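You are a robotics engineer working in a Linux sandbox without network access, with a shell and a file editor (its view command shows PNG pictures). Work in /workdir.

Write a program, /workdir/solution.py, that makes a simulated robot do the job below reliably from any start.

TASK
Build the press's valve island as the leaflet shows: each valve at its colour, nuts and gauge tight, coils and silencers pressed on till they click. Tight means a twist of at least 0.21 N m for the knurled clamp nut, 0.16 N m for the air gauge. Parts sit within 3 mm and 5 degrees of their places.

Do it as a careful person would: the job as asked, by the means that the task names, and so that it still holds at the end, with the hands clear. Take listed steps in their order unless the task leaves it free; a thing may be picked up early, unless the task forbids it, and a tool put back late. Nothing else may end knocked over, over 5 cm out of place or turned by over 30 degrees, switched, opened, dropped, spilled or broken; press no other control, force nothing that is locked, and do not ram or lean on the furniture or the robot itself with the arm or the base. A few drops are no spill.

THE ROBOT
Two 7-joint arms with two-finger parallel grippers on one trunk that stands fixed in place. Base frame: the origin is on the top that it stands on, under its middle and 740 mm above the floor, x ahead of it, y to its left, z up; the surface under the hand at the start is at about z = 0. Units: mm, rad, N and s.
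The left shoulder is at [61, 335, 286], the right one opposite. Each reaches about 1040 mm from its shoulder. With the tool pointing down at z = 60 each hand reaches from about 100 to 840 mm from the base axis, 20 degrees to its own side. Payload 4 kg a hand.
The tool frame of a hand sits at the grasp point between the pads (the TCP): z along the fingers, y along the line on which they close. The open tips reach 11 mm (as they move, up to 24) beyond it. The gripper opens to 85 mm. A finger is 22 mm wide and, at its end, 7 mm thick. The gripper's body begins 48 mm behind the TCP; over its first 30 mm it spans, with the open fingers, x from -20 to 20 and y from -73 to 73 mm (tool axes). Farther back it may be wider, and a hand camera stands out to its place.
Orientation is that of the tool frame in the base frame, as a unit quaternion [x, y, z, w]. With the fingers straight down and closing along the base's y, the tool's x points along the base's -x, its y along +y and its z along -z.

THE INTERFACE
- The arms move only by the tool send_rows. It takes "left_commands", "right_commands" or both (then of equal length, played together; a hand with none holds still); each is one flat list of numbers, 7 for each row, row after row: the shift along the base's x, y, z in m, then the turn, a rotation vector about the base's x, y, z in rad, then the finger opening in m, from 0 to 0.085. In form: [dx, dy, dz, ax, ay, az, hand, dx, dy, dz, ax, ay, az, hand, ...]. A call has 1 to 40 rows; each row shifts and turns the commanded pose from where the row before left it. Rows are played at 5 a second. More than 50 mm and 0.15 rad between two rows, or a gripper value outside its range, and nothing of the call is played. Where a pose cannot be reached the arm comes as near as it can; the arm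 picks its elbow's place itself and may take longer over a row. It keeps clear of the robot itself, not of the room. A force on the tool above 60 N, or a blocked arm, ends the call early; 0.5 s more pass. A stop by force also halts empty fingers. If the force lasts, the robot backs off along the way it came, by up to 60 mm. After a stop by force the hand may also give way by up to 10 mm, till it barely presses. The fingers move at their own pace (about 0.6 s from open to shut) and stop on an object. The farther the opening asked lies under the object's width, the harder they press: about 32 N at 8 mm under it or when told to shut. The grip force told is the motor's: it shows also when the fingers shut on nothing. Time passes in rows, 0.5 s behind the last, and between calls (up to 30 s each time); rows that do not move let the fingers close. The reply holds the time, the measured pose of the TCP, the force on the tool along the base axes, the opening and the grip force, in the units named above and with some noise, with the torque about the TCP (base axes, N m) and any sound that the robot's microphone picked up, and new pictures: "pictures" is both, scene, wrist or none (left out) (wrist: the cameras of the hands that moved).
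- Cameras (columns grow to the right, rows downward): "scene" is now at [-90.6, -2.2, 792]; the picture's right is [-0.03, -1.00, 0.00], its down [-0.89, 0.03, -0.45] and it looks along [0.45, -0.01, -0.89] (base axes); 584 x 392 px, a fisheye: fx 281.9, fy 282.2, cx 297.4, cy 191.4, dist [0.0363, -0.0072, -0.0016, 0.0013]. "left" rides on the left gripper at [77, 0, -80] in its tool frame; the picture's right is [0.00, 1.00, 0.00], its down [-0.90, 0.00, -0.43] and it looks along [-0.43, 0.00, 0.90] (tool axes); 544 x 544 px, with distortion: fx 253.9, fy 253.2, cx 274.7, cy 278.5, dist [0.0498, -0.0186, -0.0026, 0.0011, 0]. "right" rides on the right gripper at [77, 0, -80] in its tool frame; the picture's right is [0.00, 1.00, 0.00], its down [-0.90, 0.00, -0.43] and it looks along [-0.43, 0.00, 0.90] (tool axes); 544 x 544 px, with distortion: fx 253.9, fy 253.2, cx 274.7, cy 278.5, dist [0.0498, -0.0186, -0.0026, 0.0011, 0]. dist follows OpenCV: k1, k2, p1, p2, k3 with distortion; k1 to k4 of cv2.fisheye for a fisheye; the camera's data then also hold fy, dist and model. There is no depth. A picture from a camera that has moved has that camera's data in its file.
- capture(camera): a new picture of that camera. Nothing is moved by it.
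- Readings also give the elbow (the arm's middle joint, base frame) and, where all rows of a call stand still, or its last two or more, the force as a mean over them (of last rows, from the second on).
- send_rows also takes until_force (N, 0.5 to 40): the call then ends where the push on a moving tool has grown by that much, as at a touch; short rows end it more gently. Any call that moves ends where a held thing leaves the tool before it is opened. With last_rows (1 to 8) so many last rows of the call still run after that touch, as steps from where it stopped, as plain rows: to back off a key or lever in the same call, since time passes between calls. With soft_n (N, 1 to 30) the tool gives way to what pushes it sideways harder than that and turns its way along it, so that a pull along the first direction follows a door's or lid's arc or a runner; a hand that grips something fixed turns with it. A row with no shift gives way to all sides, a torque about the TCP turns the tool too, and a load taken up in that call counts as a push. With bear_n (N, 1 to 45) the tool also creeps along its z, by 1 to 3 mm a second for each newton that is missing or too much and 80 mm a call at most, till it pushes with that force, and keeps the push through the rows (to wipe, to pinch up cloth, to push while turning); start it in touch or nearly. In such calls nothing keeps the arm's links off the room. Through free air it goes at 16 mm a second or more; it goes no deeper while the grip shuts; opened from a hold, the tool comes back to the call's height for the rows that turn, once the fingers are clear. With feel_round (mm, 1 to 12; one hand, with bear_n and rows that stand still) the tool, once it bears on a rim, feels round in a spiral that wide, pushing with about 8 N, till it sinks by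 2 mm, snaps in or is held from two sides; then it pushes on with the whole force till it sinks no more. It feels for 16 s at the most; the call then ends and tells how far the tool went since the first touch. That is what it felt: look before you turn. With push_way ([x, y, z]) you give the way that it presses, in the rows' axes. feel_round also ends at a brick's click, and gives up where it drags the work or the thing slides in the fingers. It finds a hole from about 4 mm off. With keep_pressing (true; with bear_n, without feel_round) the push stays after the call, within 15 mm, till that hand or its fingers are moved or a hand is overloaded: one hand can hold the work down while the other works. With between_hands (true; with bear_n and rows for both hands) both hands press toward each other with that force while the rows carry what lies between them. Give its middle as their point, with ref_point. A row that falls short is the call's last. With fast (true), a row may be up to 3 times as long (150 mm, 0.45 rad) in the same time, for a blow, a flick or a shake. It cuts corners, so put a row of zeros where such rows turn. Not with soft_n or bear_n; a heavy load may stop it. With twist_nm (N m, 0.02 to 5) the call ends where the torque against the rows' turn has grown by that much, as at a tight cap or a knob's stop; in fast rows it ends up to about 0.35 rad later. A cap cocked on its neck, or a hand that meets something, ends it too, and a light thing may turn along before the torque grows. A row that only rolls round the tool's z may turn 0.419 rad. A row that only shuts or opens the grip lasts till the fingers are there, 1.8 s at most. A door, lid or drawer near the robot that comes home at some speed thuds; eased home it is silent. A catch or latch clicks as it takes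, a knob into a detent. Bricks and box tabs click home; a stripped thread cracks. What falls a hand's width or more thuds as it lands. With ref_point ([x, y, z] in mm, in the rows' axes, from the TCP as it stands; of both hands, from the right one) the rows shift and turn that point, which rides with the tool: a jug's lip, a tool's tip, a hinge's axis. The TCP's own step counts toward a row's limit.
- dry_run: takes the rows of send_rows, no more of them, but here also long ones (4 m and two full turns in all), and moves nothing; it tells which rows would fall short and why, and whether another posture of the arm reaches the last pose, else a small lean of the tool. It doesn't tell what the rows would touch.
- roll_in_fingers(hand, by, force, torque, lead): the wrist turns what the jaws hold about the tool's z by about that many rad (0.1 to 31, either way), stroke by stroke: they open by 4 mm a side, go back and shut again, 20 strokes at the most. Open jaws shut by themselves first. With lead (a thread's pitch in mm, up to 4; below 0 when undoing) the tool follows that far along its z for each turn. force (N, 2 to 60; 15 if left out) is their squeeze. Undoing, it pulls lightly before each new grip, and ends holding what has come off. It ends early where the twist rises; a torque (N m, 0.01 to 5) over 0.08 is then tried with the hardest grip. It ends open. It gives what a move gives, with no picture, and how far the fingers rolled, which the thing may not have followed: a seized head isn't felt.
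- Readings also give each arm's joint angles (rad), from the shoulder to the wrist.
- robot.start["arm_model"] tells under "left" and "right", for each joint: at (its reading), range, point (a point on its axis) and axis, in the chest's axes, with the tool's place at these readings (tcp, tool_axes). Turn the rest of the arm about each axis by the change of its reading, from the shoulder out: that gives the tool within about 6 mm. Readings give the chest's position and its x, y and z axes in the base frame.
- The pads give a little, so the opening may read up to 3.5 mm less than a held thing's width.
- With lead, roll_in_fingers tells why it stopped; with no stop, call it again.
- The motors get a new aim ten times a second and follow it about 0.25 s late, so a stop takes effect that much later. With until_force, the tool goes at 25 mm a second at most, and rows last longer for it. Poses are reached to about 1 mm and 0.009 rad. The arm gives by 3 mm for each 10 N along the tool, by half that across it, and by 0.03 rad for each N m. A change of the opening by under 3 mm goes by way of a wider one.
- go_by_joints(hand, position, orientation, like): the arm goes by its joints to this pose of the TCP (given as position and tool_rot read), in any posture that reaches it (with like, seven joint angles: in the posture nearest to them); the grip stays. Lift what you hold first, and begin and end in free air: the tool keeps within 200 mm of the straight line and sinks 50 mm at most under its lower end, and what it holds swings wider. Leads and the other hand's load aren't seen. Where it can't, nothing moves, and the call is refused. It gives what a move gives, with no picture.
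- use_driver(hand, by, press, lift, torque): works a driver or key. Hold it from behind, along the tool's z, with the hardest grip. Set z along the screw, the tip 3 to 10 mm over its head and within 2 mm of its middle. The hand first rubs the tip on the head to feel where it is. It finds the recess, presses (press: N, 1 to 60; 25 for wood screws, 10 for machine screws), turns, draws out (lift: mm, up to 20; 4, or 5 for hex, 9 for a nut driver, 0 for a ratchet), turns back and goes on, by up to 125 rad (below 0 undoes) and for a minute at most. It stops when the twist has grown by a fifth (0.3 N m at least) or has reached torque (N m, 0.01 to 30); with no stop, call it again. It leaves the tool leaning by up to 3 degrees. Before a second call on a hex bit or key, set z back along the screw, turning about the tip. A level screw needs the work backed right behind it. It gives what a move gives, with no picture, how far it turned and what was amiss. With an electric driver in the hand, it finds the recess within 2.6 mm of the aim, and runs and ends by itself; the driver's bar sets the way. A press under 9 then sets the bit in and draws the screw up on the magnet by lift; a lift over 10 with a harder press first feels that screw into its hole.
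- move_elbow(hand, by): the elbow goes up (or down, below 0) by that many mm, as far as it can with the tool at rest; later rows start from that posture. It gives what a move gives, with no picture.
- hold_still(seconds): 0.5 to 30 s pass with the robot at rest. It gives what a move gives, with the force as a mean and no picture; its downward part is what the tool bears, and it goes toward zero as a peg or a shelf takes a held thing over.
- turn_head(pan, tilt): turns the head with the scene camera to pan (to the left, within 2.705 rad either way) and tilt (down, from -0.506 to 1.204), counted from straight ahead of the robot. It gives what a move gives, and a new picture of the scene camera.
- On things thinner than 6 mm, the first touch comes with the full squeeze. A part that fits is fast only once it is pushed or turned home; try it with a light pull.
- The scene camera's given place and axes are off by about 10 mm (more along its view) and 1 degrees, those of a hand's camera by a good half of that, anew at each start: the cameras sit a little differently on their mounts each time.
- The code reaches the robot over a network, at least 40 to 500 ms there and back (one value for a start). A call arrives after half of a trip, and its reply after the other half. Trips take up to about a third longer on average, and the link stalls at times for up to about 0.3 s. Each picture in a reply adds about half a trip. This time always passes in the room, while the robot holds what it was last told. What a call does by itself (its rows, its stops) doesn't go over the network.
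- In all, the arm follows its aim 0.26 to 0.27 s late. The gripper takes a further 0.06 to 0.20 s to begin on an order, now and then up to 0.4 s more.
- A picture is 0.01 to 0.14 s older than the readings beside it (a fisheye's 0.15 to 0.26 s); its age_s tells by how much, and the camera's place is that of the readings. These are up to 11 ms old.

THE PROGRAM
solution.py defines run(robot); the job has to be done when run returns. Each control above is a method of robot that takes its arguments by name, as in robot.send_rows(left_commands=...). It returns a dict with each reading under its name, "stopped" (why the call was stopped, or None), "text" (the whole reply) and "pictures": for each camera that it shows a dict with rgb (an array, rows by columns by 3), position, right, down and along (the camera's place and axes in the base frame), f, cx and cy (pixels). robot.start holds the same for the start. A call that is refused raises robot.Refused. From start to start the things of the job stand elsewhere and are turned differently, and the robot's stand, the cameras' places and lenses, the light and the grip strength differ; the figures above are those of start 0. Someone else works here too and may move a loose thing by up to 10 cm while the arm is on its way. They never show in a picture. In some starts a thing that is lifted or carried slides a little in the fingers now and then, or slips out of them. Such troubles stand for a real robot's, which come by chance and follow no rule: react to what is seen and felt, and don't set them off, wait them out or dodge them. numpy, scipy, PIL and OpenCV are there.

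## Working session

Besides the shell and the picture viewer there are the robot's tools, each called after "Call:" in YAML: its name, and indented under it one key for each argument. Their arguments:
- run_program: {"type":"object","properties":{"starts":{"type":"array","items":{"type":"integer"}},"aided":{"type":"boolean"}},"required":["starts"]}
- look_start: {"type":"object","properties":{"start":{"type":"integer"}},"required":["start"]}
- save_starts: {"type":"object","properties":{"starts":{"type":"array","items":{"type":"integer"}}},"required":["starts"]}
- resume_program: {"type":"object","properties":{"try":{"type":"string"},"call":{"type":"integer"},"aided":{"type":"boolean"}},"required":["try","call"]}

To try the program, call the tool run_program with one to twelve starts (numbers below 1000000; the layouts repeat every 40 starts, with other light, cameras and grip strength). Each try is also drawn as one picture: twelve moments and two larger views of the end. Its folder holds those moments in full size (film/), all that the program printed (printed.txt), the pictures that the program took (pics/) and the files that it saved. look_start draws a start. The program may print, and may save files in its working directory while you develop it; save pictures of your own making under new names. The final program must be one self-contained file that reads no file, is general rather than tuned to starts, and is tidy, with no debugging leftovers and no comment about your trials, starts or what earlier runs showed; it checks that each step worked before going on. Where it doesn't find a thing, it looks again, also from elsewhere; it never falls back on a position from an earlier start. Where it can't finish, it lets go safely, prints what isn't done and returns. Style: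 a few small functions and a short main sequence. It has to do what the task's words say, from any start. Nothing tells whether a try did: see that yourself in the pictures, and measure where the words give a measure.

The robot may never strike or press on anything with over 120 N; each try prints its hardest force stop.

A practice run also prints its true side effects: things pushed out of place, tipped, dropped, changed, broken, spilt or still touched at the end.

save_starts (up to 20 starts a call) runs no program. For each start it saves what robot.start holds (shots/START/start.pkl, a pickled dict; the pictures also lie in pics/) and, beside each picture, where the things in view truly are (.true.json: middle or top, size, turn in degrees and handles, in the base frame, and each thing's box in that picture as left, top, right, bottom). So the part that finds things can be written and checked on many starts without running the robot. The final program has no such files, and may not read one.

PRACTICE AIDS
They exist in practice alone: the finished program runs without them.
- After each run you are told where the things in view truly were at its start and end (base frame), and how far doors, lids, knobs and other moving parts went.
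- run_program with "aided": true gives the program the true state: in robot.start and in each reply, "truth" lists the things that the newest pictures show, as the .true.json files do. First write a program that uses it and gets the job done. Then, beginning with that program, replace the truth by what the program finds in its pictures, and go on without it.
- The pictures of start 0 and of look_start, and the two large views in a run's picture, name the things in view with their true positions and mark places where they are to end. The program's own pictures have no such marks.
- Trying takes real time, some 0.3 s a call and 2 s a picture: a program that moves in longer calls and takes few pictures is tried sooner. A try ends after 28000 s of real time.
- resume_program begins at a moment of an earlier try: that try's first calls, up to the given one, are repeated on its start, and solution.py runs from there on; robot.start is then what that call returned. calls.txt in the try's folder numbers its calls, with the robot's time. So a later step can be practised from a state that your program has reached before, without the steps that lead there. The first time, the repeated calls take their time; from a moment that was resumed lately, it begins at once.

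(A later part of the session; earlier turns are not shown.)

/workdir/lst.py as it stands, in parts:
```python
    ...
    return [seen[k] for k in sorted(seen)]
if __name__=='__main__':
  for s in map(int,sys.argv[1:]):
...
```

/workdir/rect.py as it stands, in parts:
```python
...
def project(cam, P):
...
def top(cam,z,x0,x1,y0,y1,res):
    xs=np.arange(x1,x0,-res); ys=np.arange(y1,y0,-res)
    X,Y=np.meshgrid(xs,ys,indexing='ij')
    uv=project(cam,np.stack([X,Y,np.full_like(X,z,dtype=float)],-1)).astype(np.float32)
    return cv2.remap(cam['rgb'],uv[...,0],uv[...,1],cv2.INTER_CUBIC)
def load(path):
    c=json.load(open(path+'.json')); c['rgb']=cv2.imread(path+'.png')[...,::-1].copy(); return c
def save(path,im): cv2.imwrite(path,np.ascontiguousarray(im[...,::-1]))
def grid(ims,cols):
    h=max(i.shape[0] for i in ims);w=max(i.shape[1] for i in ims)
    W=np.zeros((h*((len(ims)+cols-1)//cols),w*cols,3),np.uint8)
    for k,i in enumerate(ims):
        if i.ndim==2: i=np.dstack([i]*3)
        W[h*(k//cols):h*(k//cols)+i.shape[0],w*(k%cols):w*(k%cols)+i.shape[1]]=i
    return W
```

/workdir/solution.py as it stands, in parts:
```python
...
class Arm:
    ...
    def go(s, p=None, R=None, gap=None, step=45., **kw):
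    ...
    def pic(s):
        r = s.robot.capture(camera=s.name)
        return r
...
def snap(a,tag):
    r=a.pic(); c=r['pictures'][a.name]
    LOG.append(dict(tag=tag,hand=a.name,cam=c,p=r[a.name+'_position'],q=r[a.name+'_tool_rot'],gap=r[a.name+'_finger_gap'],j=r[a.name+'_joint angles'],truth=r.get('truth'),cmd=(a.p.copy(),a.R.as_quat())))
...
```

Call:
run_program:
  starts: [0]
  aided: true

```text
start 0: the program crashed; ended at 5 s after 3 calls; force stops 0; side effects: none; picture: runs/005_start0/film.png
truly, at the start (base frame, mm): throttle plate middle [263.0, 316.0, 6.0], turned -120.0 degrees; blue valve middle [598.0, 169.0, 24.0], turned 31.0 degrees; throttle plate middle [69.0, 162.0, 6.0], turned 31.0 degrees; red valve middle [396.0, 25.0, 24.0], turned -24.0 degrees; throttle plate middle [339.0, 332.0, 6.0], turned 149.0 degrees; green valve middle [338.0, 171.0, 24.0], turned -129.0 degrees; throttle plate middle [239.0, 401.0, 6.0], turned 44.0 degrees; yellow valve middle [413.0, 184.0, 24.0], turned 170.0 degrees; black clamp bar middle [474.0, 216.0, 5.0], turned -92.0 degrees; black coil middle [234.0, -362.0, 16.0], turned 75.0 degrees; black coil middle [251.0, -415.0, 16.0], turned -66.0 degrees; knurled clamp nut middle [447.0, -262.0, 7.0], turned 178.0 degrees; white silencer middle [388.0, -366.0, 24.0], turned 134.0 degrees; knurled clamp nut middle [458.0, -322.0, 7.0], turned 167.0 degrees; white silencer middle [304.0, -479.0, 24.0], turned -115.0 degrees; air gauge middle [355.0, -485.0, 28.0], turned -90.0 degrees
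truly, at the end (base frame, mm): throttle plate middle [263.0, 316.0, 6.0], turned -120.0 degrees; blue valve middle [598.0, 169.0, 24.0], turned 31.0 degrees; throttle plate middle [69.0, 162.0, 6.0], turned 31.0 degrees; red valve middle [396.0, 25.0, 24.0], turned -24.0 degrees; throttle plate middle [339.0, 332.0, 6.0], turned 149.0 degrees; green valve middle [338.0, 171.0, 24.0], turned -129.0 degrees; throttle plate middle [239.0, 401.0, 6.0], turned 44.0 degrees; yellow valve middle [413.0, 184.0, 24.0], turned 170.0 degrees; black clamp bar middle [474.0, 216.0, 5.0], turned -92.0 degrees; black coil middle [234.0, -362.0, 16.0], turned 75.0 degrees; black coil middle [251.0, -415.0, 16.0], turned -66.0 degrees; knurled clamp nut middle [447.0, -262.0, 7.0], turned 178.0 degrees; white silencer middle [388.0, -366.0, 24.0], turned 134.0 degrees; knurled clamp nut middle [458.0, -322.0, 7.0], turned 167.0 degrees; white silencer middle [304.0, -479.0, 24.0], turned -115.0 degrees; air gauge middle [355.0, -485.0, 28.0], turned -90.0 degrees
Traceback (most recent call last):
  File "solution.py", line 44, in run
    view(R,T,yaw,pitch,dist)
    ~~~~^^^^^^^^^^^^^^^^^^^^
  File "solution.py", line 38, in view
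    snap(a,(yaw,pitch,dist)); print(a.name,yaw,pitch,np.round(p),r[a.name+'_position'],r[a.name+'_joint angles'])
    ~~~~^^^^^^^^^^^^^^^^^^^^
  File "solution.py", line 32, in snap
    LOG.append(dict(tag=tag,hand=a.name,cam=c,p=r[a.name+'_position'],q=r[a.name+'_tool_rot'],gap=r[a.name+'_finger_gap'],j=r[a.name+'_joint angles'],truth=r.get('truth'),cmd=(a.p.copy(),a.R.as_quat())))
                                                ~^^^^^^^^^^^^^^^^^^^^
KeyError: 'right_position'
```

```bash
cd /workdir; python3 - <<'E'
s=open('solution.py').read()
s=s.replace("r=a.pic(); c=r['pictures'][a.name]","r=a.go(pictures='wrist'); c=r['pictures'][a.name]")
open('solution.py','w').write(s)
E
```

```text
(no output)
```

Call:
run_program:
  starts: [0]
  aided: true

```text
start 0: the program ran to its end; ended at 119 s after 85 calls; force stops 0; side effects: none; picture: runs/006_start0/film.png
truly, at the start (base frame, mm): throttle plate middle [263.0, 316.0, 6.0], turned -120.0 degrees; blue valve middle [598.0, 169.0, 24.0], turned 31.0 degrees; throttle plate middle [69.0, 162.0, 6.0], turned 31.0 degrees; red valve middle [396.0, 25.0, 24.0], turned -24.0 degrees; throttle plate middle [339.0, 332.0, 6.0], turned 149.0 degrees; green valve middle [338.0, 171.0, 24.0], turned -129.0 degrees; throttle plate middle [239.0, 401.0, 6.0], turned 44.0 degrees; yellow valve middle [413.0, 184.0, 24.0], turned 170.0 degrees; black clamp bar middle [474.0, 216.0, 5.0], turned -92.0 degrees; black coil middle [234.0, -362.0, 16.0], turned 75.0 degrees; black coil middle [251.0, -415.0, 16.0], turned -66.0 degrees; knurled clamp nut middle [447.0, -262.0, 7.0], turned 178.0 degrees; white silencer middle [388.0, -366.0, 24.0], turned 134.0 degrees; knurled clamp nut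 middle [458.0, -322.0, 7.0], turned 167.0 degrees; white silencer middle [304.0, -479.0, 24.0], turned -115.0 degrees; air gauge middle [355.0, -485.0, 28.0], turned -90.0 degrees
truly, at the end (base frame, mm): throttle plate middle [263.0, 316.0, 6.0], turned -120.0 degrees; blue valve middle [598.0, 169.0, 24.0], turned 31.0 degrees; throttle plate middle [69.0, 162.0, 6.0], turned 31.0 degrees; red valve middle [396.0, 25.0, 24.0], turned -24.0 degrees; throttle plate middle [339.0, 332.0, 6.0], turned 149.0 degrees; green valve middle [338.0, 171.0, 24.0], turned -129.0 degrees; throttle plate middle [239.0, 401.0, 6.0], turned 44.0 degrees; yellow valve middle [413.0, 184.0, 24.0], turned 170.0 degrees; black clamp bar middle [474.0, 216.0, 5.0], turned -92.0 degrees; black coil middle [234.0, -362.0, 16.0], turned 75.0 degrees; black coil middle [251.0, -415.0, 16.0], turned -66.0 degrees; black coil middle [136.0, -387.0, 16.0], turned -137.0 degrees; black coil middle [161.0, -437.0, 16.0], turned -165.0 degrees; knurled clamp nut middle [447.0, -262.0, 7.0], turned 178.0 degrees; white silencer middle [388.0, -366.0, 24.0], turned 134.0 degrees; knurled clamp nut middle [458.0, -322.0, 7.0], turned 167.0 degrees
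0.791, 2.365, 0.759, 0.752, 1.079]
right 45 0 [ 265. -110.  167.] [264.7, -110.8, 167.3] [-0.155, 0.539, -1.344, 2.143, 0.648, 0.976, 2.375]
right 90 0 [ 280. -117.  167.] [279.9, -118.1, 167.8] [-0.222, 0.81, -1.602, 2.124, 0.873, 1.216, 2.927]
right 90 -25 [280. -61. 134.] [278.9, -60.7, 135.9] [0.41, 0.951, -1.187, 1.731, 0.827, 1.587, 2.845]
right 135 -10 [280. -95. 169.] [279.8, -94.5, 169.2] [0.222, 1.372, -2.044, 2.066, 1.14, 2.051, 3.065]
right 180 -10 [280. -95. 169.] [278.2, -95.0, 168.8] [0.227, 1.37, -2.04, 2.07, 1.136, 2.051, 3.065]
right 90 -10 [ 280. -103.  198.] [278.7, -102.6, 196.5] [-0.052, 1.045, -1.74, 1.895, 0.855, 1.63, 2.021]
right 0 -10 [262. -95. 236.] [259.8, -94.7, 234.6] [-0.401, 0.648, -1.656, 2.004, 0.531, 1.155, 0.878]
right -45 0 [265. -80. 167.] [263.7, -78.4, 165.6] [0.07, 0.344, -1.089, 2.199, 0.593, 0.747, 0.009]
right -90 -10 [280. -95. 169.] [278.3, -96.0, 167.9] [0.026, 0.218, -0.918, 2.26, 0.368, 0.59, -0.443]
right 0 -10 [272. -95. 198.] [271.3, -94.3, 196.6] [-0.34, 0.641, -1.494, 2.054, 0.553, 1.028, 0.935]
left 0 0 [258. -95. 167.] [258.0, -97.4, 166.6] [1.115, 0.522, -0.03, 1.637, 0.017, 0.983, 1.99]
left 0 -25 [314. -95. 134.] [314.4, -94.8, 133.8] [0.757, 0.813, -0.141, 1.307, -0.236, 1.318, 2.365]
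left 0 20 [209. -95. 159.] [209.9, -95.4, 158.7] [1.628, 0.482, 0.232, 1.826, 0.326, 0.822, 1.494]
left -45 0 [265. -80. 167.] [264.3, -80.0, 169.5] [1.002, 0.497, -0.152, 1.679, 0.086, 0.969, 2.745]
left -90 0 [280. -73. 167.] [280.1, -73.5, 168.1] [0.469, 0.724, -1.005, 1.653, 0.661, 1.141, 3.065]
left -90 -25 [ 280. -129.  134.] [280.4, -130.6, 136.4] [0.871, 1.122, -0.963, 0.991, 0.819, 1.812, 3.063]
left -135 -10 [280. -95. 169.] [278.2, -112.9, 150.6] [0.698, 1.346, -1.684, 1.278, 1.342, 2.047, 3.056]
left -180 -10 [280. -95. 169.] [278.0, -113.0, 150.7] [0.7, 1.346, -1.682, 1.278, 1.342, 2.047, 3.063]
left -90 -10 [280. -87. 198.] [276.9, -104.8, 179.4] [0.452, 1.094, -1.354, 1.278, 0.754, 1.593, 1.852]
left 0 -10 [262. -95. 236.] [258.9, -112.1, 217.8] [0.284, 0.634, -1.126, 1.73, 0.499, 0.888, 0.415]
left 45 0 [ 265. -110.  167.] [260.6, -129.3, 148.9] [0.956, 0.541, -0.469, 1.815, 0.707, 0.738, -0.672]
left 90 -10 [280. -95. 169.] [278.4, -112.7, 151.1] [1.093, 0.511, -0.246, 1.805, 0.572, 0.745, -1.337]
left 0 -10 [272. -95. 198.] [271.8, -112.9, 179.4] [0.311, 0.681, -1.045, 1.772, 0.539, 0.791, 0.429]
left -90 64.5 [330.  74. 295.] [328.7, 56.6, 276.3] [-0.681, 1.714, -2.047, 2.089, 0.89, 0.96, 2.372]
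```

```bash
cd /workdir; cat > t1.py <<'E'
from rect import *
from scipy.spatial.transform import Rotation as Rot
L=pickle.load(open('runs/006_start0/log.pkl','rb'))
for i,l in enumerate(L):
    R=Rot.from_quat(l['q']); c=l['cam']
    Rc=Rot.from_matrix(np.array([c['right'],c['down'],c['along']]).T)
    print(i,l['tag'],l['hand'],np.round(R.inv().apply(np.array(c['position'])-l['p']),2),np.round((R.inv()*Rc).as_euler('xyz',degrees=True),2),l['gap'],l['q'])
save('pics/m.png',grid([l['cam']['rgb'][::-1,::-1] for l in L[26:]][1::2][:6]+[L[-2]['cam']['rgb'][::-1,::-1],L[-3]['cam']['rgb'][::-1,::-1]],4))
E
python3 t1.py
```

```text
0 (0, 0, 230) right [ 77.24  -0.24 -79.26] [-25.41  -0.11  89.99] 85.3 [0.0, 1.0, 0.001, 0.001]
1 (0, -25, 200) right [ 77.05  -0.09 -79.29] [-2.541e+01 -2.000e-02  9.001e+01] 85.3 [-0.002, 0.976, 0.002, -0.216]
2 (0, 20, 240) right [ 7.788e+01 -3.000e-02 -7.949e+01] [-25.42   0.    89.95] 85.3 [0.0, 0.985, -0.001, 0.174]
3 (45, 0, 230) right [ 7.723e+01  5.000e-02 -7.916e+01] [-2.534e+01 -4.000e-02  8.989e+01] 85.3 [-0.381, 0.925, 0.001, 0.0]
4 (90, 0, 230) right [ 77.1    0.63 -79.1 ] [-2.544e+01 -5.000e-02  8.997e+01] 85.3 [-0.706, 0.708, 0.002, -0.002]
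5 (90, -25, 200) right [ 76.33   0.6  -79.32] [-2.536e+01  7.000e-02  9.002e+01] 85.3 [-0.689, 0.691, -0.154, -0.153]
6 (135, -10, 230) right [ 76.15   0.48 -79.23] [-25.45   0.11  90.  ] 85.3 [0.915, -0.393, 0.083, 0.037]
7 (180, -10, 230) right [ 76.43   0.52 -79.28] [-2.543e+01  6.000e-02  9.002e+01] 85.3 [0.917, -0.389, 0.083, 0.037]
8 (90, -10, 260) right [ 77.29   0.22 -79.34] [-25.38  -0.09  89.97] 85.3 [-0.372, 0.924, -0.034, -0.085]
9 (0, -10, 300) right [ 77.04  -0.26 -79.2 ] [-25.51  -0.1   89.98] 85.3 [0.391, 0.916, 0.038, -0.085]
10 (-45, 0, 230) right [ 76.89  -0.72 -79.2 ] [-2.554e+01 -1.000e-02  8.998e+01] 85.3 [0.708, 0.702, 0.07, 0.022]
11 (-90, -10, 230) right [ 76.26  -0.44 -79.19] [-2.554e+01 -6.000e-02  8.997e+01] 85.3 [0.923, 0.373, 0.088, -0.034]
12 (0, -10, 260) right [ 77.21  -0.5  -79.12] [-25.59  -0.1   89.99] 85.3 [0.391, 0.916, 0.037, -0.084]
13 (0, 0, 230) left [ 77.    -0.25 -80.1 ] [-2.548e+01 -9.000e-02  9.003e+01] 85.0 [-0.001, 1.0, 0.0, 0.0]
14 (0, -25, 200) left [ 77.02  -0.27 -80.28] [-2.547e+01 -6.000e-02  9.000e+01] 85.0 [-0.001, 0.977, -0.001, -0.215]
15 (0, 20, 240) left [ 76.54  -0.13 -79.65] [-25.49  -0.13  89.9 ] 85.0 [-0.001, 0.985, 0.003, 0.173]
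16 (-45, 0, 230) left [ 76.36   0.29 -80.34] [-2.542e+01 -6.000e-02  9.000e+01] 85.0 [0.382, 0.924, -0.001, 0.002]
17 (-90, 0, 230) left [ 76.9   -0.24 -80.3 ] [-2.556e+01  4.000e-02  8.991e+01] 85.0 [0.708, 0.706, -0.001, -0.001]
18 (-90, -25, 200) left [ 76.98   0.18 -80.19] [-2.554e+01 -4.000e-02  9.001e+01] 85.0 [0.69, 0.691, 0.153, -0.153]
19 (-135, -10, 230) left [ 76.64   0.21 -80.14] [-2.548e+01  4.000e-02  9.003e+01] 85.0 [0.813, 0.562, 0.121, -0.095]
20 (-180, -10, 230) left [ 76.72   0.1  -80.03] [-2.558e+01  6.000e-02  9.001e+01] 85.0 [0.815, 0.558, 0.122, -0.095]
21 (-90, -10, 260) left [ 76.96  -0.18 -80.07] [-2.560e+01  1.000e-02  9.006e+01] 85.0 [0.183, 0.971, 0.021, -0.154]
22 (0, -10, 300) left [ 77.1   -0.12 -80.27] [-2.539e+01  4.000e-02  8.996e+01] 85.0 [-0.558, 0.815, -0.094, -0.122]
23 (45, 0, 230) left [ 77.29  -0.28 -80.46] [-2.536e+01  6.000e-02  8.994e+01] 85.0 [0.821, -0.55, 0.152, -0.008]
24 (90, -10, 230) left [ 77.57  -0.17 -80.1 ] [-2.553e+01  7.000e-02  8.995e+01] 85.0 [0.971, -0.183, 0.154, 0.02]
25 (0, -10, 260) left [ 7.700e+01 -1.000e-02 -8.043e+01] [-2.545e+01 -4.000e-02  9.001e+01] 85.0 [-0.558, 0.815, -0.096, -0.123]
26 (-90, 64.5, 280) left [ 76.49  -0.28 -79.86] [-2.556e+01 -1.000e-02  9.000e+01] 85.0 [0.238, 0.785, -0.572, -0.014]
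27 ('grip', 85) left [ 76.43  -0.12 -79.85] [-25.58  -0.09  89.99] 85.0 [0.238, 0.785, -0.571, -0.014]
28 ('grip', 85) right [ 77.3    0.46 -79.28] [-2.538e+01 -2.000e-02  9.001e+01] 85.3 [-0.379, 0.923, 0.049, -0.053]
29 ('grip', 66) left [ 76.43  -0.12 -79.85] [-25.58  -0.09  89.99] 85.0 [0.238, 0.785, -0.571, -0.014]
30 ('grip', 66) right [ 77.3    0.46 -79.28] [-2.539e+01 -2.000e-02  9.001e+01] 66.3 [-0.379, 0.923, 0.049, -0.053]
31 ('grip', 56) left [ 76.47  -0.09 -79.94] [-25.58  -0.09  90.  ] 85.0 [0.238, 0.785, -0.571, -0.014]
32 ('grip', 56) right [ 77.23   0.39 -79.29] [-2.539e+01 -2.000e-02  9.001e+01] 56.3 [-0.379, 0.923, 0.049, -0.053]
33 ('grip', 30) left [ 76.43  -0.12 -79.85] [-25.58  -0.09  89.99] 85.0 [0.238, 0.785, -0.571, -0.014]
34 ('grip', 30) right [ 77.23   0.39 -79.29] [-2.539e+01 -2.000e-02  9.001e+01] 30.2 [-0.379, 0.923, 0.049, -0.053]
35 ('grip', 22) left [ 76.43  -0.12 -79.85] [-25.58  -0.09  89.99] 85.0 [0.238, 0.785, -0.571, -0.014]
36 ('grip', 22) right [ 77.23   0.39 -79.29] [-2.539e+01 -2.000e-02  9.001e+01] 22.4 [-0.379, 0.923, 0.049, -0.053]
37 ('grip', 0) left [ 76.43  -0.12 -79.85] [-25.58  -0.09  90.  ] 85.0 [0.238, 0.785, -0.571, -0.014]
38 ('grip', 0) right [ 77.15   0.44 -79.19] [-2.539e+01 -2.000e-02  9.001e+01] 0.0 [-0.379, 0.923, 0.049, -0.053]
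39 ('gripside', 0) left [ 76.47  -0.09 -79.94] [-2.558e+01 -8.000e-02  9.000e+01] 85.0 [0.238, 0.785, -0.571, -0.014]
40 ('gripside', 0) right [ 76.99  -0.48 -79.14] [-2.550e+01 -8.000e-02  9.005e+01] 0.0 [0.383, 0.921, 0.07, -0.004]
```

View /workdir/pics/m.png

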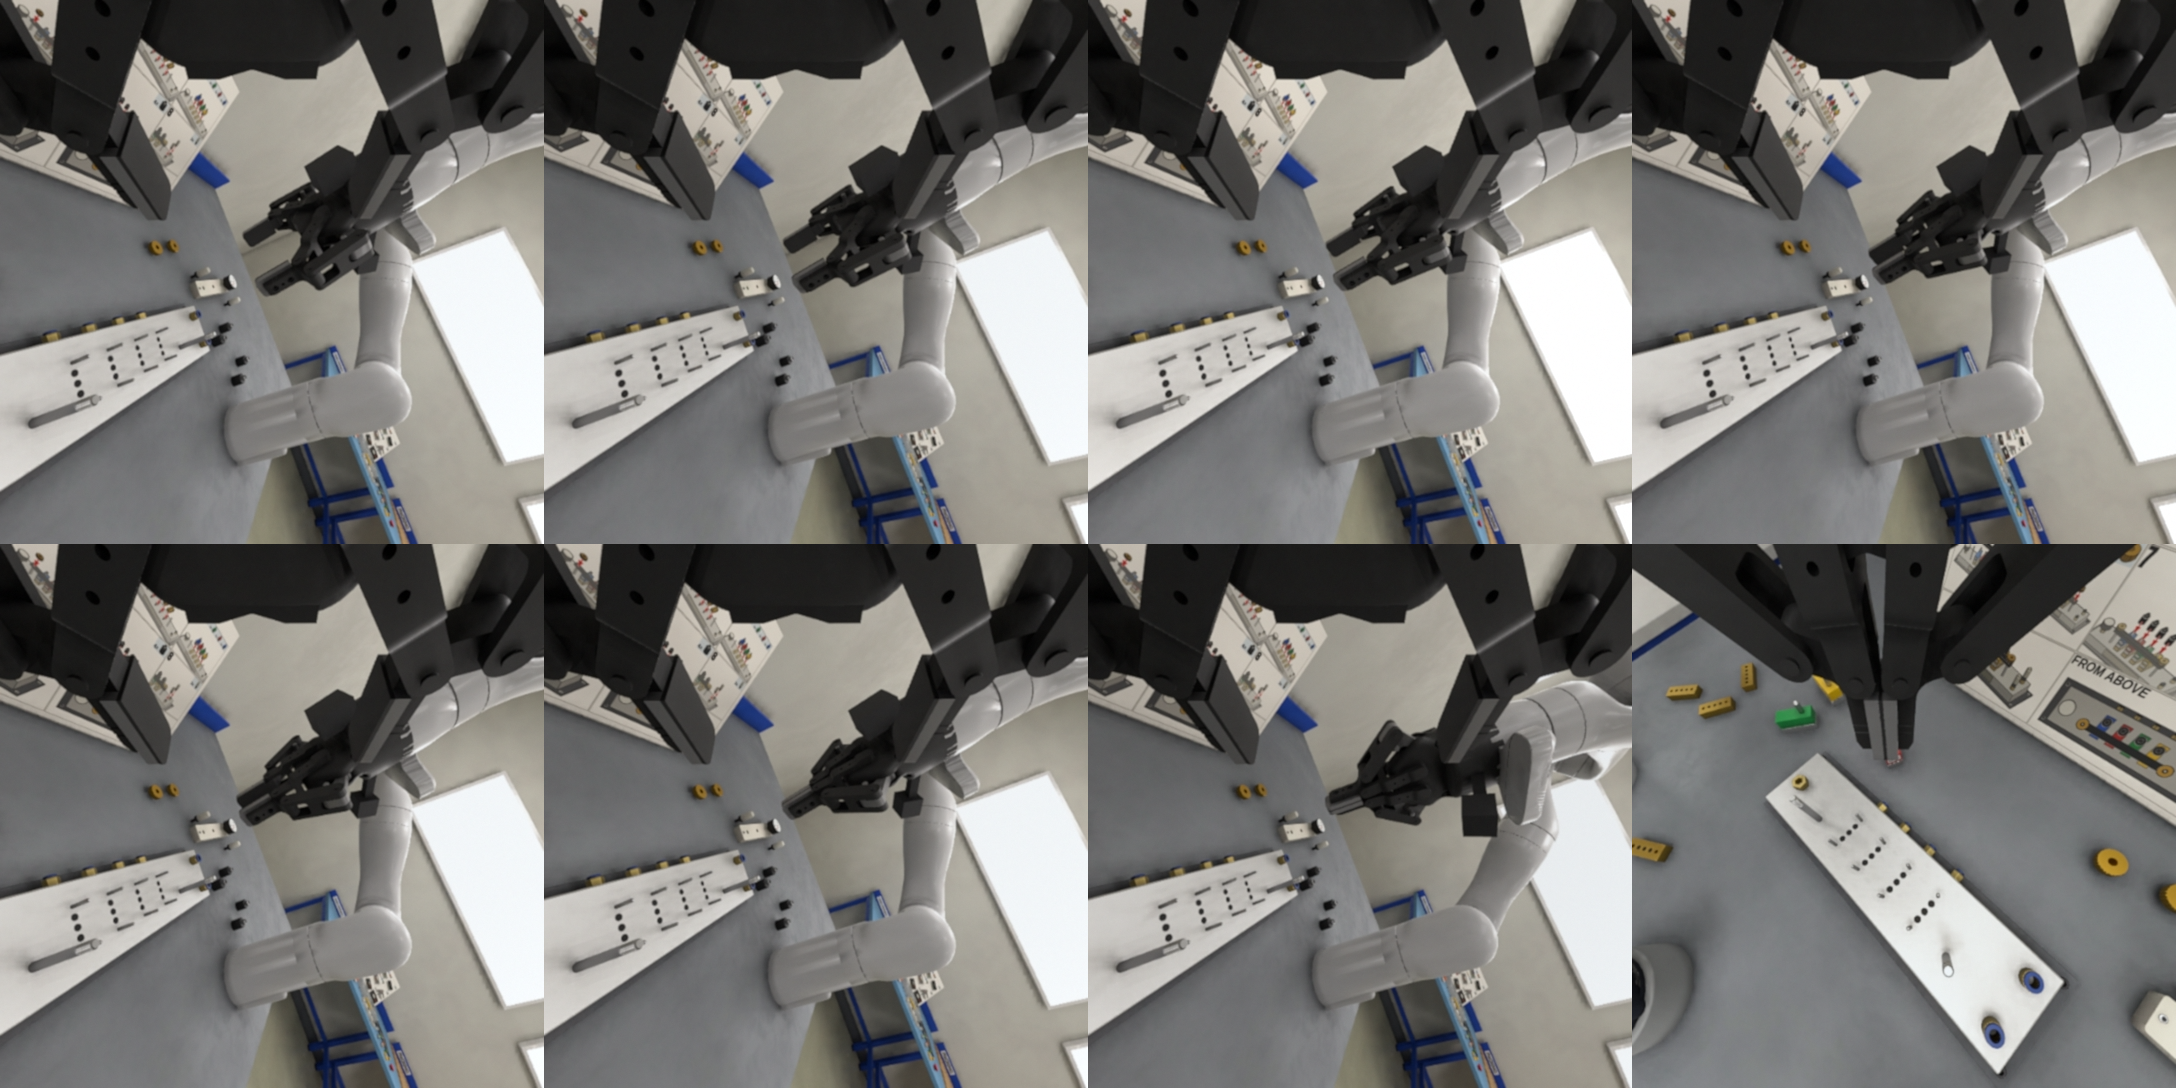

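```bash
cd /workdir; cat > t2.py <<'E'
from rect import *
L=pickle.load(open('runs/006_start0/log.pkl','rb'))
ims=[]
for i in [0,13]:
    im=top(L[i]['cam'],40,200,360,-300,110,0.25)
    for x in range(200,361,20): cv2.putText(im,str(x),(0,int((360-x)*4)),0,.5,(255,255,0))
    for y in range(-300,111,20): cv2.putText(im,str(y),(int((110-y)*4),630),0,.5,(255,255,0))
    ims.append(im)
save('pics/m.png',grid(ims,1))
E
python3 t2.py
```

```text
(no output)
```

View /workdir/pics/m.png

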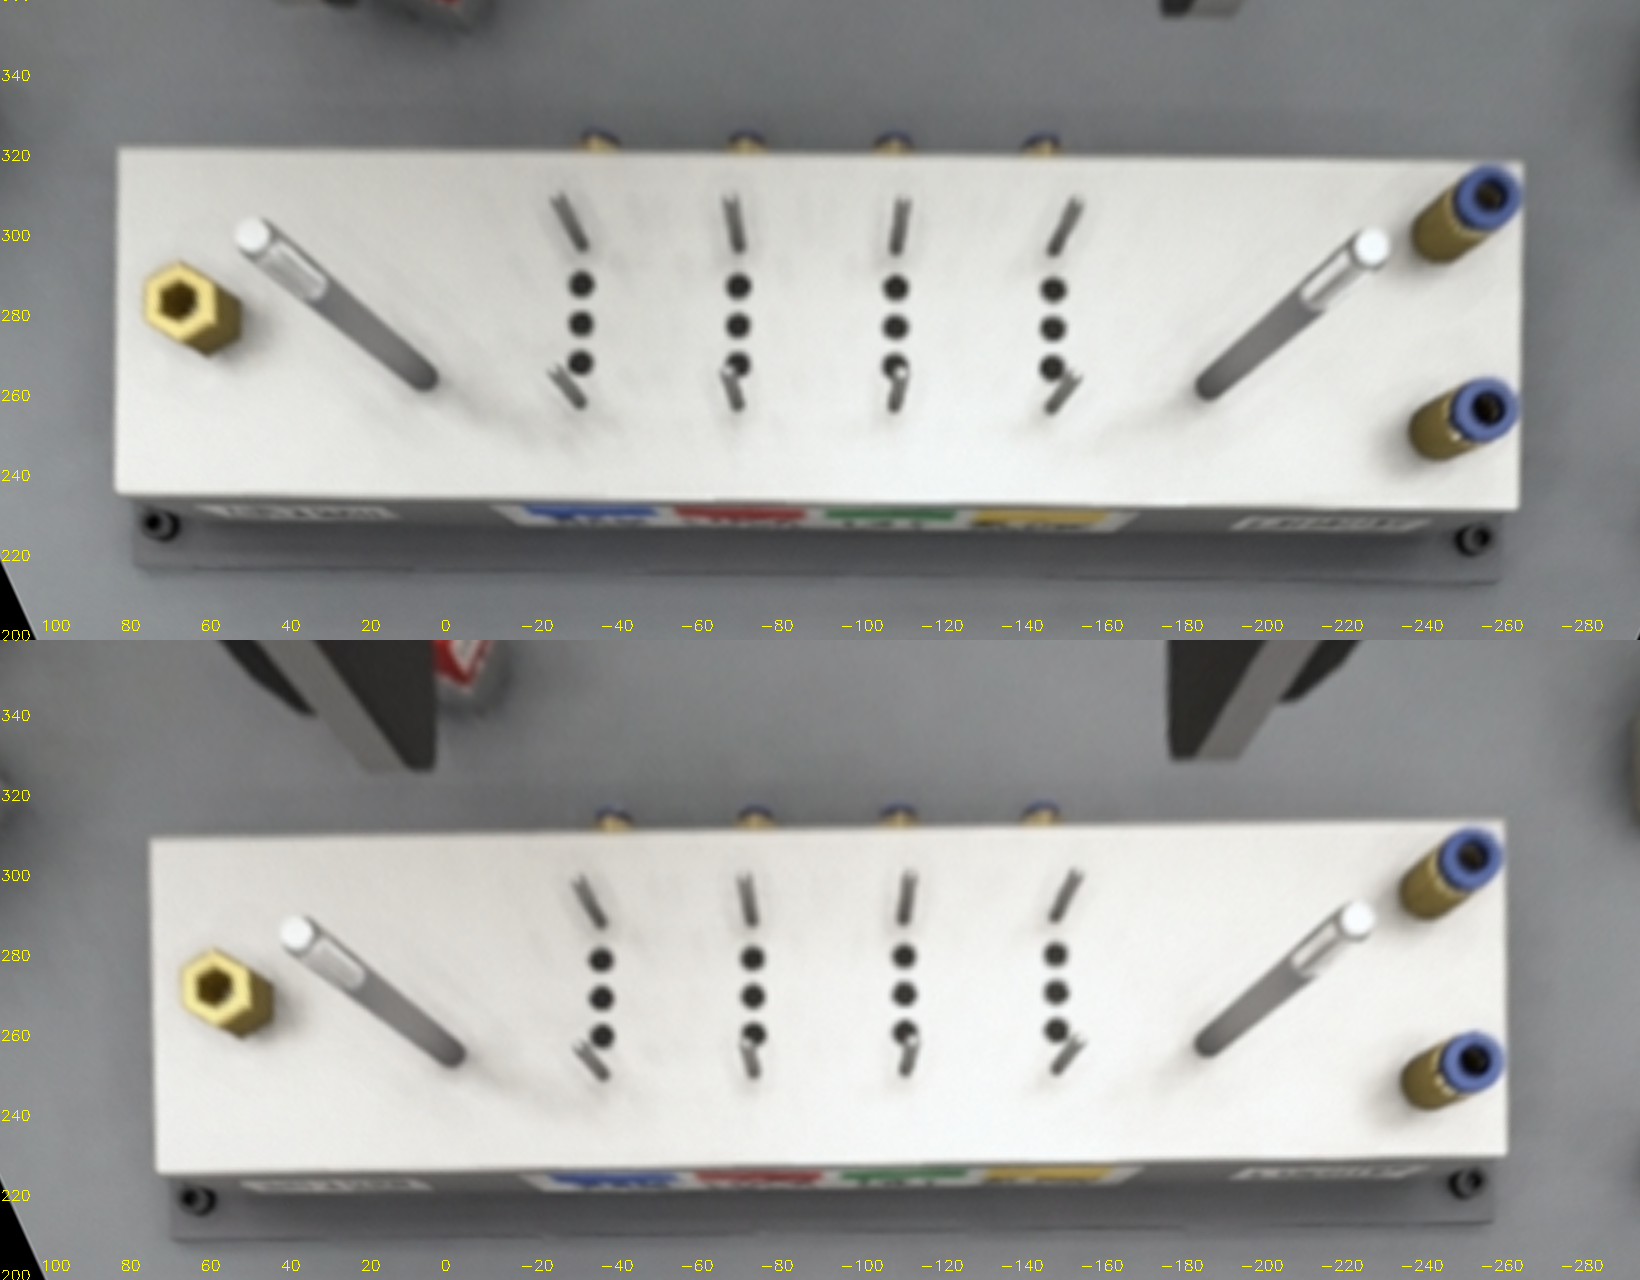

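```bash
cd /workdir; cat > ba.py <<'E'
from rect import *
import sys
from scipy.spatial.transform import Rotation as Rot
from scipy.optimize import least_squares
from scipy import ndimage as ndi
def axes(c): return np.array([c['right'],c['down'],c['along']]).T
def corr(c,x,mode=0,l=None):
    A=Rot.from_matrix(axes(c)).as_matrix(); p=np.array(c['position'])
    if mode==1:
        R=Rot.from_quat(l['q']); p=np.array(l['p'])+R.apply([77,0,-80])
    B=A@Rot.from_rotvec(x[3:6]).as_matrix()
    d=dict(c); d.update(position=p+A@x[:3],right=B[:,0],down=B[:,1],along=B[:,2])
    if len(x)>6: d.update(f=c['f']+x[6],fy=c['fy']+x[7],cx=c['cx']+x[8],cy=c['cy']+x[9])
    return d
HOLES=np.array([[x,y,0.] for y in (60,20,-20,-60) for x in (-10,0,10)])
def place(m,P): return Rot.from_euler('z',m[3]).apply(P)+m[:3]
def patch(c,m,hx,hy,res):
    X,Y=np.meshgrid(np.arange(-hx,hx+res/2,res),np.arange(-hy,hy+res/2,res),indexing='ij')
    uv=project(c,place(m,np.stack([X,Y,0*X],-1).reshape(-1,3))).reshape(X.shape+(2,)).astype(np.float32)
    g=c['rgb'].astype(np.float32).mean(2)
    return cv2.remap(g,uv[...,0],uv[...,1],cv2.INTER_CUBIC),X,Y
def holes(c,m,rng):
    res=0.5
    g,X,Y=patch(c,m,20+rng,70+rng,res)
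    x,y=np.meshgrid(np.arange(-20,20.1,res),np.arange(-70,70.1,res),indexing='ij')
    T=np.ones_like(x,np.float32)
    for h in HOLES: T[np.hypot(x-h[0],y-h[1])<3.2]=0
    T=cv2.GaussianBlur(T,(0,0),2)
    s=cv2.matchTemplate(g,T,cv2.TM_CCOEFF_NORMED); i,j=np.unravel_index(s.argmax(),s.shape)
    off=np.array([i*res-rng,j*res-rng,0]); out=[]
    for k,h in enumerate(HOLES):
        q=h+off
        for it in range(6):
            r=np.hypot(X-q[0],Y-q[1]); bg=np.median(g[(r>4.5)&(r<6)]); lo=g[r<2].mean()
            w=np.clip((bg-g)/(bg-lo)-0.25,0,0.6)*(r<4.8)
            q=np.array([(w*X).sum(),(w*Y).sum(),0])/(w.sum()+1e-9)
        d=(bg-g)/(bg-lo)
        ring=d[(r>4.2)&(r<4.9)]; core=d[r<2.3]
        if lo<0.6*bg and ring.max()<0.35 and core.min()>0.6: out.append((k,project(c,place(m,q))))
    return out,s.max()
if __name__=='__main__':
  L=pickle.load(open(sys.argv[1],'rb'))
  for hand in ['right','left']:
    V=[l for l in L[:26] if l['hand']==hand]
    x=np.zeros(6); m=np.array([273,-92,40,0.])
    for it in range(3):
        O=[holes(corr(l['cam'],x),m,18 if it==0 else 6) for l in V]
        def f(v,mode=0):
            return np.concatenate([(project(corr(l['cam'],v[4:],mode,l),place(v[:4],HOLES[[k for k,_ in o]]))-np.array([u for _,u in o])).ravel() for l,(o,s) in zip(V,O) if o])
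        r=least_squares(f,np.r_[m,x],loss='soft_l1',f_scale=0.3,x_scale='jac'); m,x=r.x[:4],r.x[4:]
    print(hand,[len(o) for o,s in O]); 
    for mode,extra in [(0,0),(1,0),(0,4)]:
        r=least_squares(f,np.r_[m,x,np.zeros(extra)],args=(mode,),loss='soft_l1',f_scale=0.3,x_scale='jac')
        print(mode,np.round(r.x,4),'rms',np.sqrt(np.mean(r.fun**2)), 'sd',np.round(np.sqrt(np.diag(np.linalg.inv(r.jac.T@r.jac)))*0.1,4))
    e=f(np.r_[m,x]).reshape(-1,2); n=0
    for o,s in O: print(np.round(e[n:n+len(o)].mean(0),2),np.round(e[n:n+len(o)].std(0),2),end='; '); n+=len(o)
    print()
    pickle.dump((m,x),open(f'cal_{hand}.pkl','wb'))
E
python3 ba.py runs/006_start0/log.pkl
```

```text
right [8, 12, 6, 12, 12, 12, 12, 12, 12, 12, 12, 12, 12]
0 [ 2.743825e+02 -1.002614e+02  3.300820e+01  3.100000e-03 -8.289900e+00
 -6.899800e+00  8.207000e-01 -1.200000e-03  8.800000e-03 -1.290000e-02] rms 0.09997379523520794 sd [0.0116 0.0122 0.0512 0.0017 0.0901 0.0872 0.0615 0.0004 0.0004 0.0017]
1 [ 2.749489e+02 -1.002126e+02  3.420860e+01  5.100000e-03 -8.460900e+00
 -6.290600e+00  3.818000e-01  2.000000e-04  9.400000e-03 -1.490000e-02] rms 0.10006622051981441 sd [0.0116 0.012  0.0528 0.0017 0.0938 0.086  0.0614 0.0004 0.0004 0.0017]
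0 [ 2.743711e+02 -1.002514e+02  3.298110e+01  1.000000e-03 -8.244900e+00
 -6.802900e+00  1.253900e+00 -1.900000e-03  6.300000e-03 -1.080000e-02
 -4.694000e-01 -5.458000e-01 -6.272000e-01  3.065000e-01] rms 0.09873092177157614 sd [0.0124 0.013  0.0532 0.0019 0.0937 0.0985 0.4354 0.0012 0.0013 0.0018
 0.4857 0.4895 0.3072 0.3215]
[ 0.1  -0.05] [0.04 0.05]; [-0.07  0.05] [0.01 0.04]; [-0.16 -0.09] [0.03 0.1 ]; [ 0.16 -0.04] [0.06 0.1 ]; [0.01 0.09] [0.07 0.11]; [ 0.04 -0.06] [0.04 0.04]; [-0.06 -0.16] [0.05 0.06]; [-0.12  0.06] [0.05 0.04]; [0.07 0.03] [0.04 0.05]; [-0.02 -0.09] [0.06 0.07]; [0.04 0.14] [0.05 0.06]; [-0.01 -0.02] [0.05 0.06]; [0.   0.07] [0.04 0.06]; 
left [8, 12, 6, 11, 12, 12, 12, 12, 12, 12, 12, 12, 12]
0 [ 2.752029e+02 -1.003174e+02  3.418210e+01  2.000000e-04 -2.640300e+00
  2.446000e+00 -5.118200e+00  5.900000e-03 -6.700000e-03  1.080000e-02] rms 0.18876223186805646 sd [0.0116 0.0109 0.0491 0.0008 0.0986 0.0951 0.0601 0.0004 0.0004 0.0008]
1 [ 2.750606e+02 -1.001662e+02  3.381340e+01 -1.600000e-03 -3.184600e+00
  1.993700e+00 -4.869500e+00  3.900000e-03 -4.500000e-03  1.280000e-02] rms 0.20733280976188204 sd [0.0121 0.0112 0.0539 0.0009 0.1046 0.0963 0.0662 0.0004 0.0004 0.0008]
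0 [ 2.752048e+02 -1.003125e+02  3.417850e+01  2.000000e-04 -2.635700e+00
  2.460900e+00 -4.825300e+00  8.100000e-03 -6.000000e-03  1.090000e-02
 -2.364000e-01 -4.328000e-01  1.737000e-01 -5.578000e-01] rms 0.18794430576424437 sd [0.0125 0.0114 0.0512 0.0009 0.0994 0.1121 0.5413 0.0011 0.0012 0.0009
 0.6028 0.6045 0.3203 0.2897]
[0.92 0.38] [0.11 0.05]; [-0.06 -0.03] [0.05 0.05]; [-0.19 -0.05] [0.04 0.07]; [-0.07 -0.04] [0.05 0.04]; [ 0.06 -0.04] [0.04 0.05]; [0.01 0.04] [0.04 0.03]; [-0.07 -0.02] [0.05 0.06]; [-0.04 -0.09] [0.03 0.05]; [0.07 0.01] [0.03 0.03]; [-0.05  0.02] [0.06 0.05]; [ 0.04 -0.14] [0.07 0.06]; [0.1 0.2] [0.05 0.06]; [-0.1  -0.03] [0.05 0.06]; 
```

```bash
cd /workdir
cat > lib0.py <<'E'
import numpy as np, cv2, json, pickle
from scipy.spatial.transform import Rotation as Rot
DOWN = Rot.from_quat([0,1,0,0])
CAL={'right':[-8.46,-6.29,0.38,2e-4,9.4e-3,-1.49e-2],'left':[-3.18,1.99,-4.87,3.9e-3,-4.5e-3,1.28e-2]}
LOG=[]
def down(yaw=0., pitch=0.):
    return Rot.from_euler('z',yaw,degrees=True)*Rot.from_euler('y',-pitch,degrees=True)*DOWN
class Arm:
    def __init__(s, robot, name):
        s.robot, s.name = robot, name
        s.take(robot.start); s.gap=min(85,s.r[name+'_finger_gap'])
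    def take(s,r):
        s.r=r; s.p = np.array(r[s.name+'_position'],float); s.R = Rot.from_quat(r[s.name+'_tool_rot']); return r
    def show(s,tag=''):
        r=s.r;n=s.name
        print(tag,'t',r['t'],r[n+'_position'],np.round((s.R*DOWN.inv()).as_euler('xyz',degrees=True),2),'F',r[n+'_force'],'T',r[n+'_torque'],'gap',r[n+'_finger_gap'],r[n+'_grip_force'],r['stopped'],[l for l in r['text'].split('\n') if not l.startswith(('t:','left_','right_','chest','head p','pictures'))])
    def rows(s,d=(0,0,0),w=(0,0,0),n=1,still=0,gap=None,**kw):
        if gap is not None: s.gap=gap
        row=list(np.array(d)/n/1000)+list(np.array(w)/n)+[s.gap/1000]
        return s.take(s.robot.send_rows(**{s.name+'_commands':[float(x) for x in row*n+([0]*6+[s.gap/1000])*still]}, **kw))
    def go(s, p=None, R=None, gap=None, step=45., tol=3, **kw):
        p = s.p if p is None else np.array(p,float); R = s.R if R is None else R
        for k in range(5):
            d = p-s.p; w = (R*s.R.inv()).as_rotvec()
            if k and np.linalg.norm(d)<tol and np.linalg.norm(w)<tol*0.01: break
            n = max(1,int(np.ceil(max(np.linalg.norm(d)/step, np.linalg.norm(w)/0.14))))
            s.rows(d,w,n,gap=gap,**kw)
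            if tol<1: s.show(' go%d'%k)
            if s.r['stopped']: s.show('STOP'); break
        return s.r
    def snap(s,tag=''):
        r=s.rows(n=2,pictures='wrist'); c=dict(r['pictures'][s.name]); x=np.array(CAL[s.name])
        A=Rot.from_matrix(np.array([c['right'],c['down'],c['along']]).T).as_matrix(); B=A@Rot.from_rotvec(x[3:]).as_matrix()
        c.update(position=s.p+s.R.apply([77,0,-80])+A@x[:3],right=B[:,0],down=B[:,1],along=B[:,2])
        LOG.append(dict(tag=tag,hand=s.name,cam=c,p=s.p,R=s.R,gap=r[s.name+'_finger_gap'],truth=r.get('truth'),r={k:v for k,v in r.items() if k!='pictures'}))
        pickle.dump(LOG,open('log.pkl','wb'))
    def view(s,target,yaw,pitch,dist,off=0):
        R=down(yaw,pitch); ax=R.apply(Rot.from_euler('y',off,degrees=True).apply([-0.43,0,0.9]))
        s.go(np.array(target)-ax*dist-R.apply([77,0,-80]),R); s.snap((target,yaw,pitch))
E
cat lib0.py > solution.py; cat >> solution.py <<'E'
def run(robot):
    L,R=Arm(robot,'left'),Arm(robot,'right')
    R.go([380,-60,200],down(0,0)); 
    L.go([380,250,250],down(0,0))
    r=robot.dry_run(left_commands=[0,0,0,0,0,-2.5,0.085]); print(r)
    r=robot.dry_run(left_commands=[-0.25,0,-0.2,0,0,0,0.085]); print(r['text'])
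    q=down(-90,60).as_quat()
    L.take(robot.go_by_joints(hand='left',position=[380,130,280],orientation=[float(x) for x in q])); L.show('joints')
    L.snap('side'); R.snap('side')
    R.go(R=down(-90,0))
    for g in [85,62,28]:
        R.go(gap=g); R.rows(n=3); L.snap(g); R.snap(g)
    R.go(R=down(0,0),gap=85)
    L.go([380,300,250],down(0,0))
    # side views of the parts
    R.go([380,-300,200])
    R.view([447,-262,7],-30,30,130,25)
    R.go(R.p+[0,0,80])
    R.view([355,-485,28],-60,30,130,25)
    R.view([388,-366,24],-60,30,130,25)
    R.go(R.p+[0,0,80])
    R.view([251,-415,16],-150,30,130,25)
    R.view([304,-479,24],-130,30,130,25)
    R.go(R.p+[0,0,120]);R.go([250,-200,250],down(0,0))
    R.view([275,-230,50],0,30,170,25)
    R.view([275,-100,50],0,30,170,25)
    R.view([275,20,50],0,30,170,25)
    R.go([350,-350,250],down(0,0))
    L.view([338,171,24],-10,30,130,25)
    L.go(L.p+[0,0,80])
    L.view([413,184,24],0,25,130,25)
    L.view([474,216,5],0,20,150,25)
    L.go(L.p+[0,0,80])
    L.view([339,332,6],0,0,110,25)
    L.go([339,332,100],down(0,0),tol=0.15)
    for k in range(4): L.rows([0.3,0,0]); L.show('step')
    for k in range(4): L.rows([-0.3,0,0]); L.show('step')
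    for k in range(3): L.rows(); L.show('still')
E
```

```text
(no output)
```

Call:
run_program:
  starts: [0]

```text
start 0: the program ran to its end; ended at 118 s after 87 calls; force stops 0; side effects: none; picture: runs/007_start0/film.png
truly, at the start (base frame, mm): throttle plate middle [263.0, 316.0, 6.0], turned -120.0 degrees; blue valve middle [598.0, 169.0, 24.0], turned 31.0 degrees; throttle plate middle [69.0, 162.0, 6.0], turned 31.0 degrees; red valve middle [396.0, 25.0, 24.0], turned -24.0 degrees; throttle plate middle [339.0, 332.0, 6.0], turned 149.0 degrees; green valve middle [338.0, 171.0, 24.0], turned -129.0 degrees; throttle plate middle [239.0, 401.0, 6.0], turned 44.0 degrees; yellow valve middle [413.0, 184.0, 24.0], turned 170.0 degrees; black clamp bar middle [474.0, 216.0, 5.0], turned -92.0 degrees; black coil middle [234.0, -362.0, 16.0], turned 75.0 degrees; black coil middle [251.0, -415.0, 16.0], turned -66.0 degrees; knurled clamp nut middle [447.0, -262.0, 7.0], turned 178.0 degrees; white silencer middle [388.0, -366.0, 24.0], turned 134.0 degrees; knurled clamp nut middle [458.0, -322.0, 7.0], turned 167.0 degrees; white silencer middle [304.0, -479.0, 24.0], turned -115.0 degrees; air gauge middle [355.0, -485.0, 28.0], turned -90.0 degrees
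truly, at the end (base frame, mm): throttle plate middle [263.0, 316.0, 6.0], turned -120.0 degrees; blue valve middle [598.0, 169.0, 24.0], turned 31.0 degrees; throttle plate middle [69.0, 162.0, 6.0], turned 31.0 degrees; red valve middle [396.0, 25.0, 24.0], turned -24.0 degrees; throttle plate middle [339.0, 332.0, 6.0], turned 149.0 degrees; green valve middle [338.0, 171.0, 24.0], turned -129.0 degrees; throttle plate middle [239.0, 401.0, 6.0], turned 44.0 degrees; yellow valve middle [413.0, 184.0, 24.0], turned 170.0 degrees; black clamp bar middle [474.0, 216.0, 5.0], turned -92.0 degrees; black coil middle [234.0, -362.0, 16.0], turned 75.0 degrees; black coil middle [251.0, -415.0, 16.0], turned -66.0 degrees; black coil middle [136.0, -387.0, 16.0], turned -137.0 degrees; black coil middle [161.0, -437.0, 16.0], turned -165.0 degrees; knurled clamp nut middle [447.0, -262.0, 7.0], turned 178.0 degrees; white silencer middle [388.0, -366.0, 24.0], turned 134.0 degrees; knurled clamp nut middle [458.0, -322.0, 7.0], turned 167.0 degrees
7.5 [339.7, 332.8, 100.4] [-0.23 -0.34 -0.34] F [0.4, -0.6, -0.1] T [0.03, 0.0, -0.01] gap 85.0 0.0 None ["left joints allow a turn about the tool's z of: [6.283, -1.571]"]
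 go3 t 108.4 [339.6, 332.4, 100.6] [0.34 0.23 0.23] F [0.5, 0.3, 0.0] T [0.01, -0.03, 0.02] gap 85.0 0.1 None ["left joints allow a turn about the tool's z of: [6.283, -1.571]"]
 go4 t 109.2 [338.3, 332.5, 100.5] [0.11 0.23 0.11] F [-0.3, 0.1, 0.1] T [-0.03, -0.01, 0.01] gap 85.0 0.1 None ["left joints allow a turn about the tool's z of: [6.283, -1.571]"]
step t 110.0 [339.3, 332.1, 100.4] [0.11 0.34 0.11] F [1.2, -0.2, 0.0] T [-0.03, 0.04, 0.0] gap 85.0 0.1 None ["left joints allow a turn about the tool's z of: [6.283, -1.571]"]
step t 110.8 [339.3, 332.2, 100.4] [0.11 0.23 0.11] F [0.4, 0.6, 0.4] T [0.0, 0.03, 0.0] gap 85.0 0.1 None ["left joints allow a turn about the tool's z of: [6.283, -1.571]"]
step t 111.6 [339.4, 331.3, 101.5] [0.11 0.23 0.11] F [-0.9, 0.0, 0.3] T [0.0, -0.03, 0.02] gap 85.0 0.0 None ["left joints allow a turn about the tool's z of: [6.283, -1.571]"]
step t 112.4 [340.3, 332.4, 101.5] [0.11 0.34 0.11] F [-0.5, 0.7, 0.7] T [0.02, -0.03, 0.01] gap 85.0 0.0 None ["left joints allow a turn about the tool's z of: [6.283, -1.571]"]
step t 113.2 [340.3, 332.3, 100.5] [0.11 0.34 0.11] F [0.0, 0.3, 0.9] T [0.02, -0.02, 0.0] gap 85.0 0.0 None ["left joints allow a turn about the tool's z of: [6.283, -1.571]"]
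step t 114.0 [340.3, 332.3, 100.5] [0.11 0.23 0.11] F [0.2, -0.2, -0.1] T [0.01, 0.02, -0.01] gap 85.0 0.1 None ["left joints allow a turn about the tool's z of: [6.283, -1.571]"]
step t 114.8 [339.3, 332.1, 100.5] [0.11 0.23 0.11] F [-0.3, -0.2, -0.7] T [0.0, 0.04, -0.04] gap 85.0 0.0 None ["left joints allow a turn about the tool's z of: [6.283, -1.571]"]
step t 115.6 [339.3, 332.1, 100.5] [0.11 0.23 0.11] F [-0.3, -0.4, 0.5] T [-0.03, 0.02, 0.01] gap 85.0 0.1 None ["left joints allow a turn about the tool's z of: [6.283, -1.571]"]
still t 116.4 [339.3, 332.1, 100.5] [0.11 0.23 0.11] F [-0.1, 0.3, 0.2] T [0.03, -0.01, 0.02] gap 85.0 0.0 None ["left joints allow a turn about the tool's z of: [6.283, -1.571]"]
still t 117.2 [339.3, 332.1, 100.5] [0.11 0.23 0.11] F [-0.2, 0.1, 0.0] T [-0.01, -0.01, -0.02] gap 85.0 0.1 None ["left joints allow a turn about the tool's z of: [6.283, -1.571]"]
still t 118.0 [339.3, 332.1, 100.5] [0.11 0.23 0.11] F [0.2, -0.8, 0.4] T [-0.01, -0.02, 0.0] gap 85.0 0.0 None ["left joints allow a turn about the tool's z of: [6.283, -1.571]"]
```

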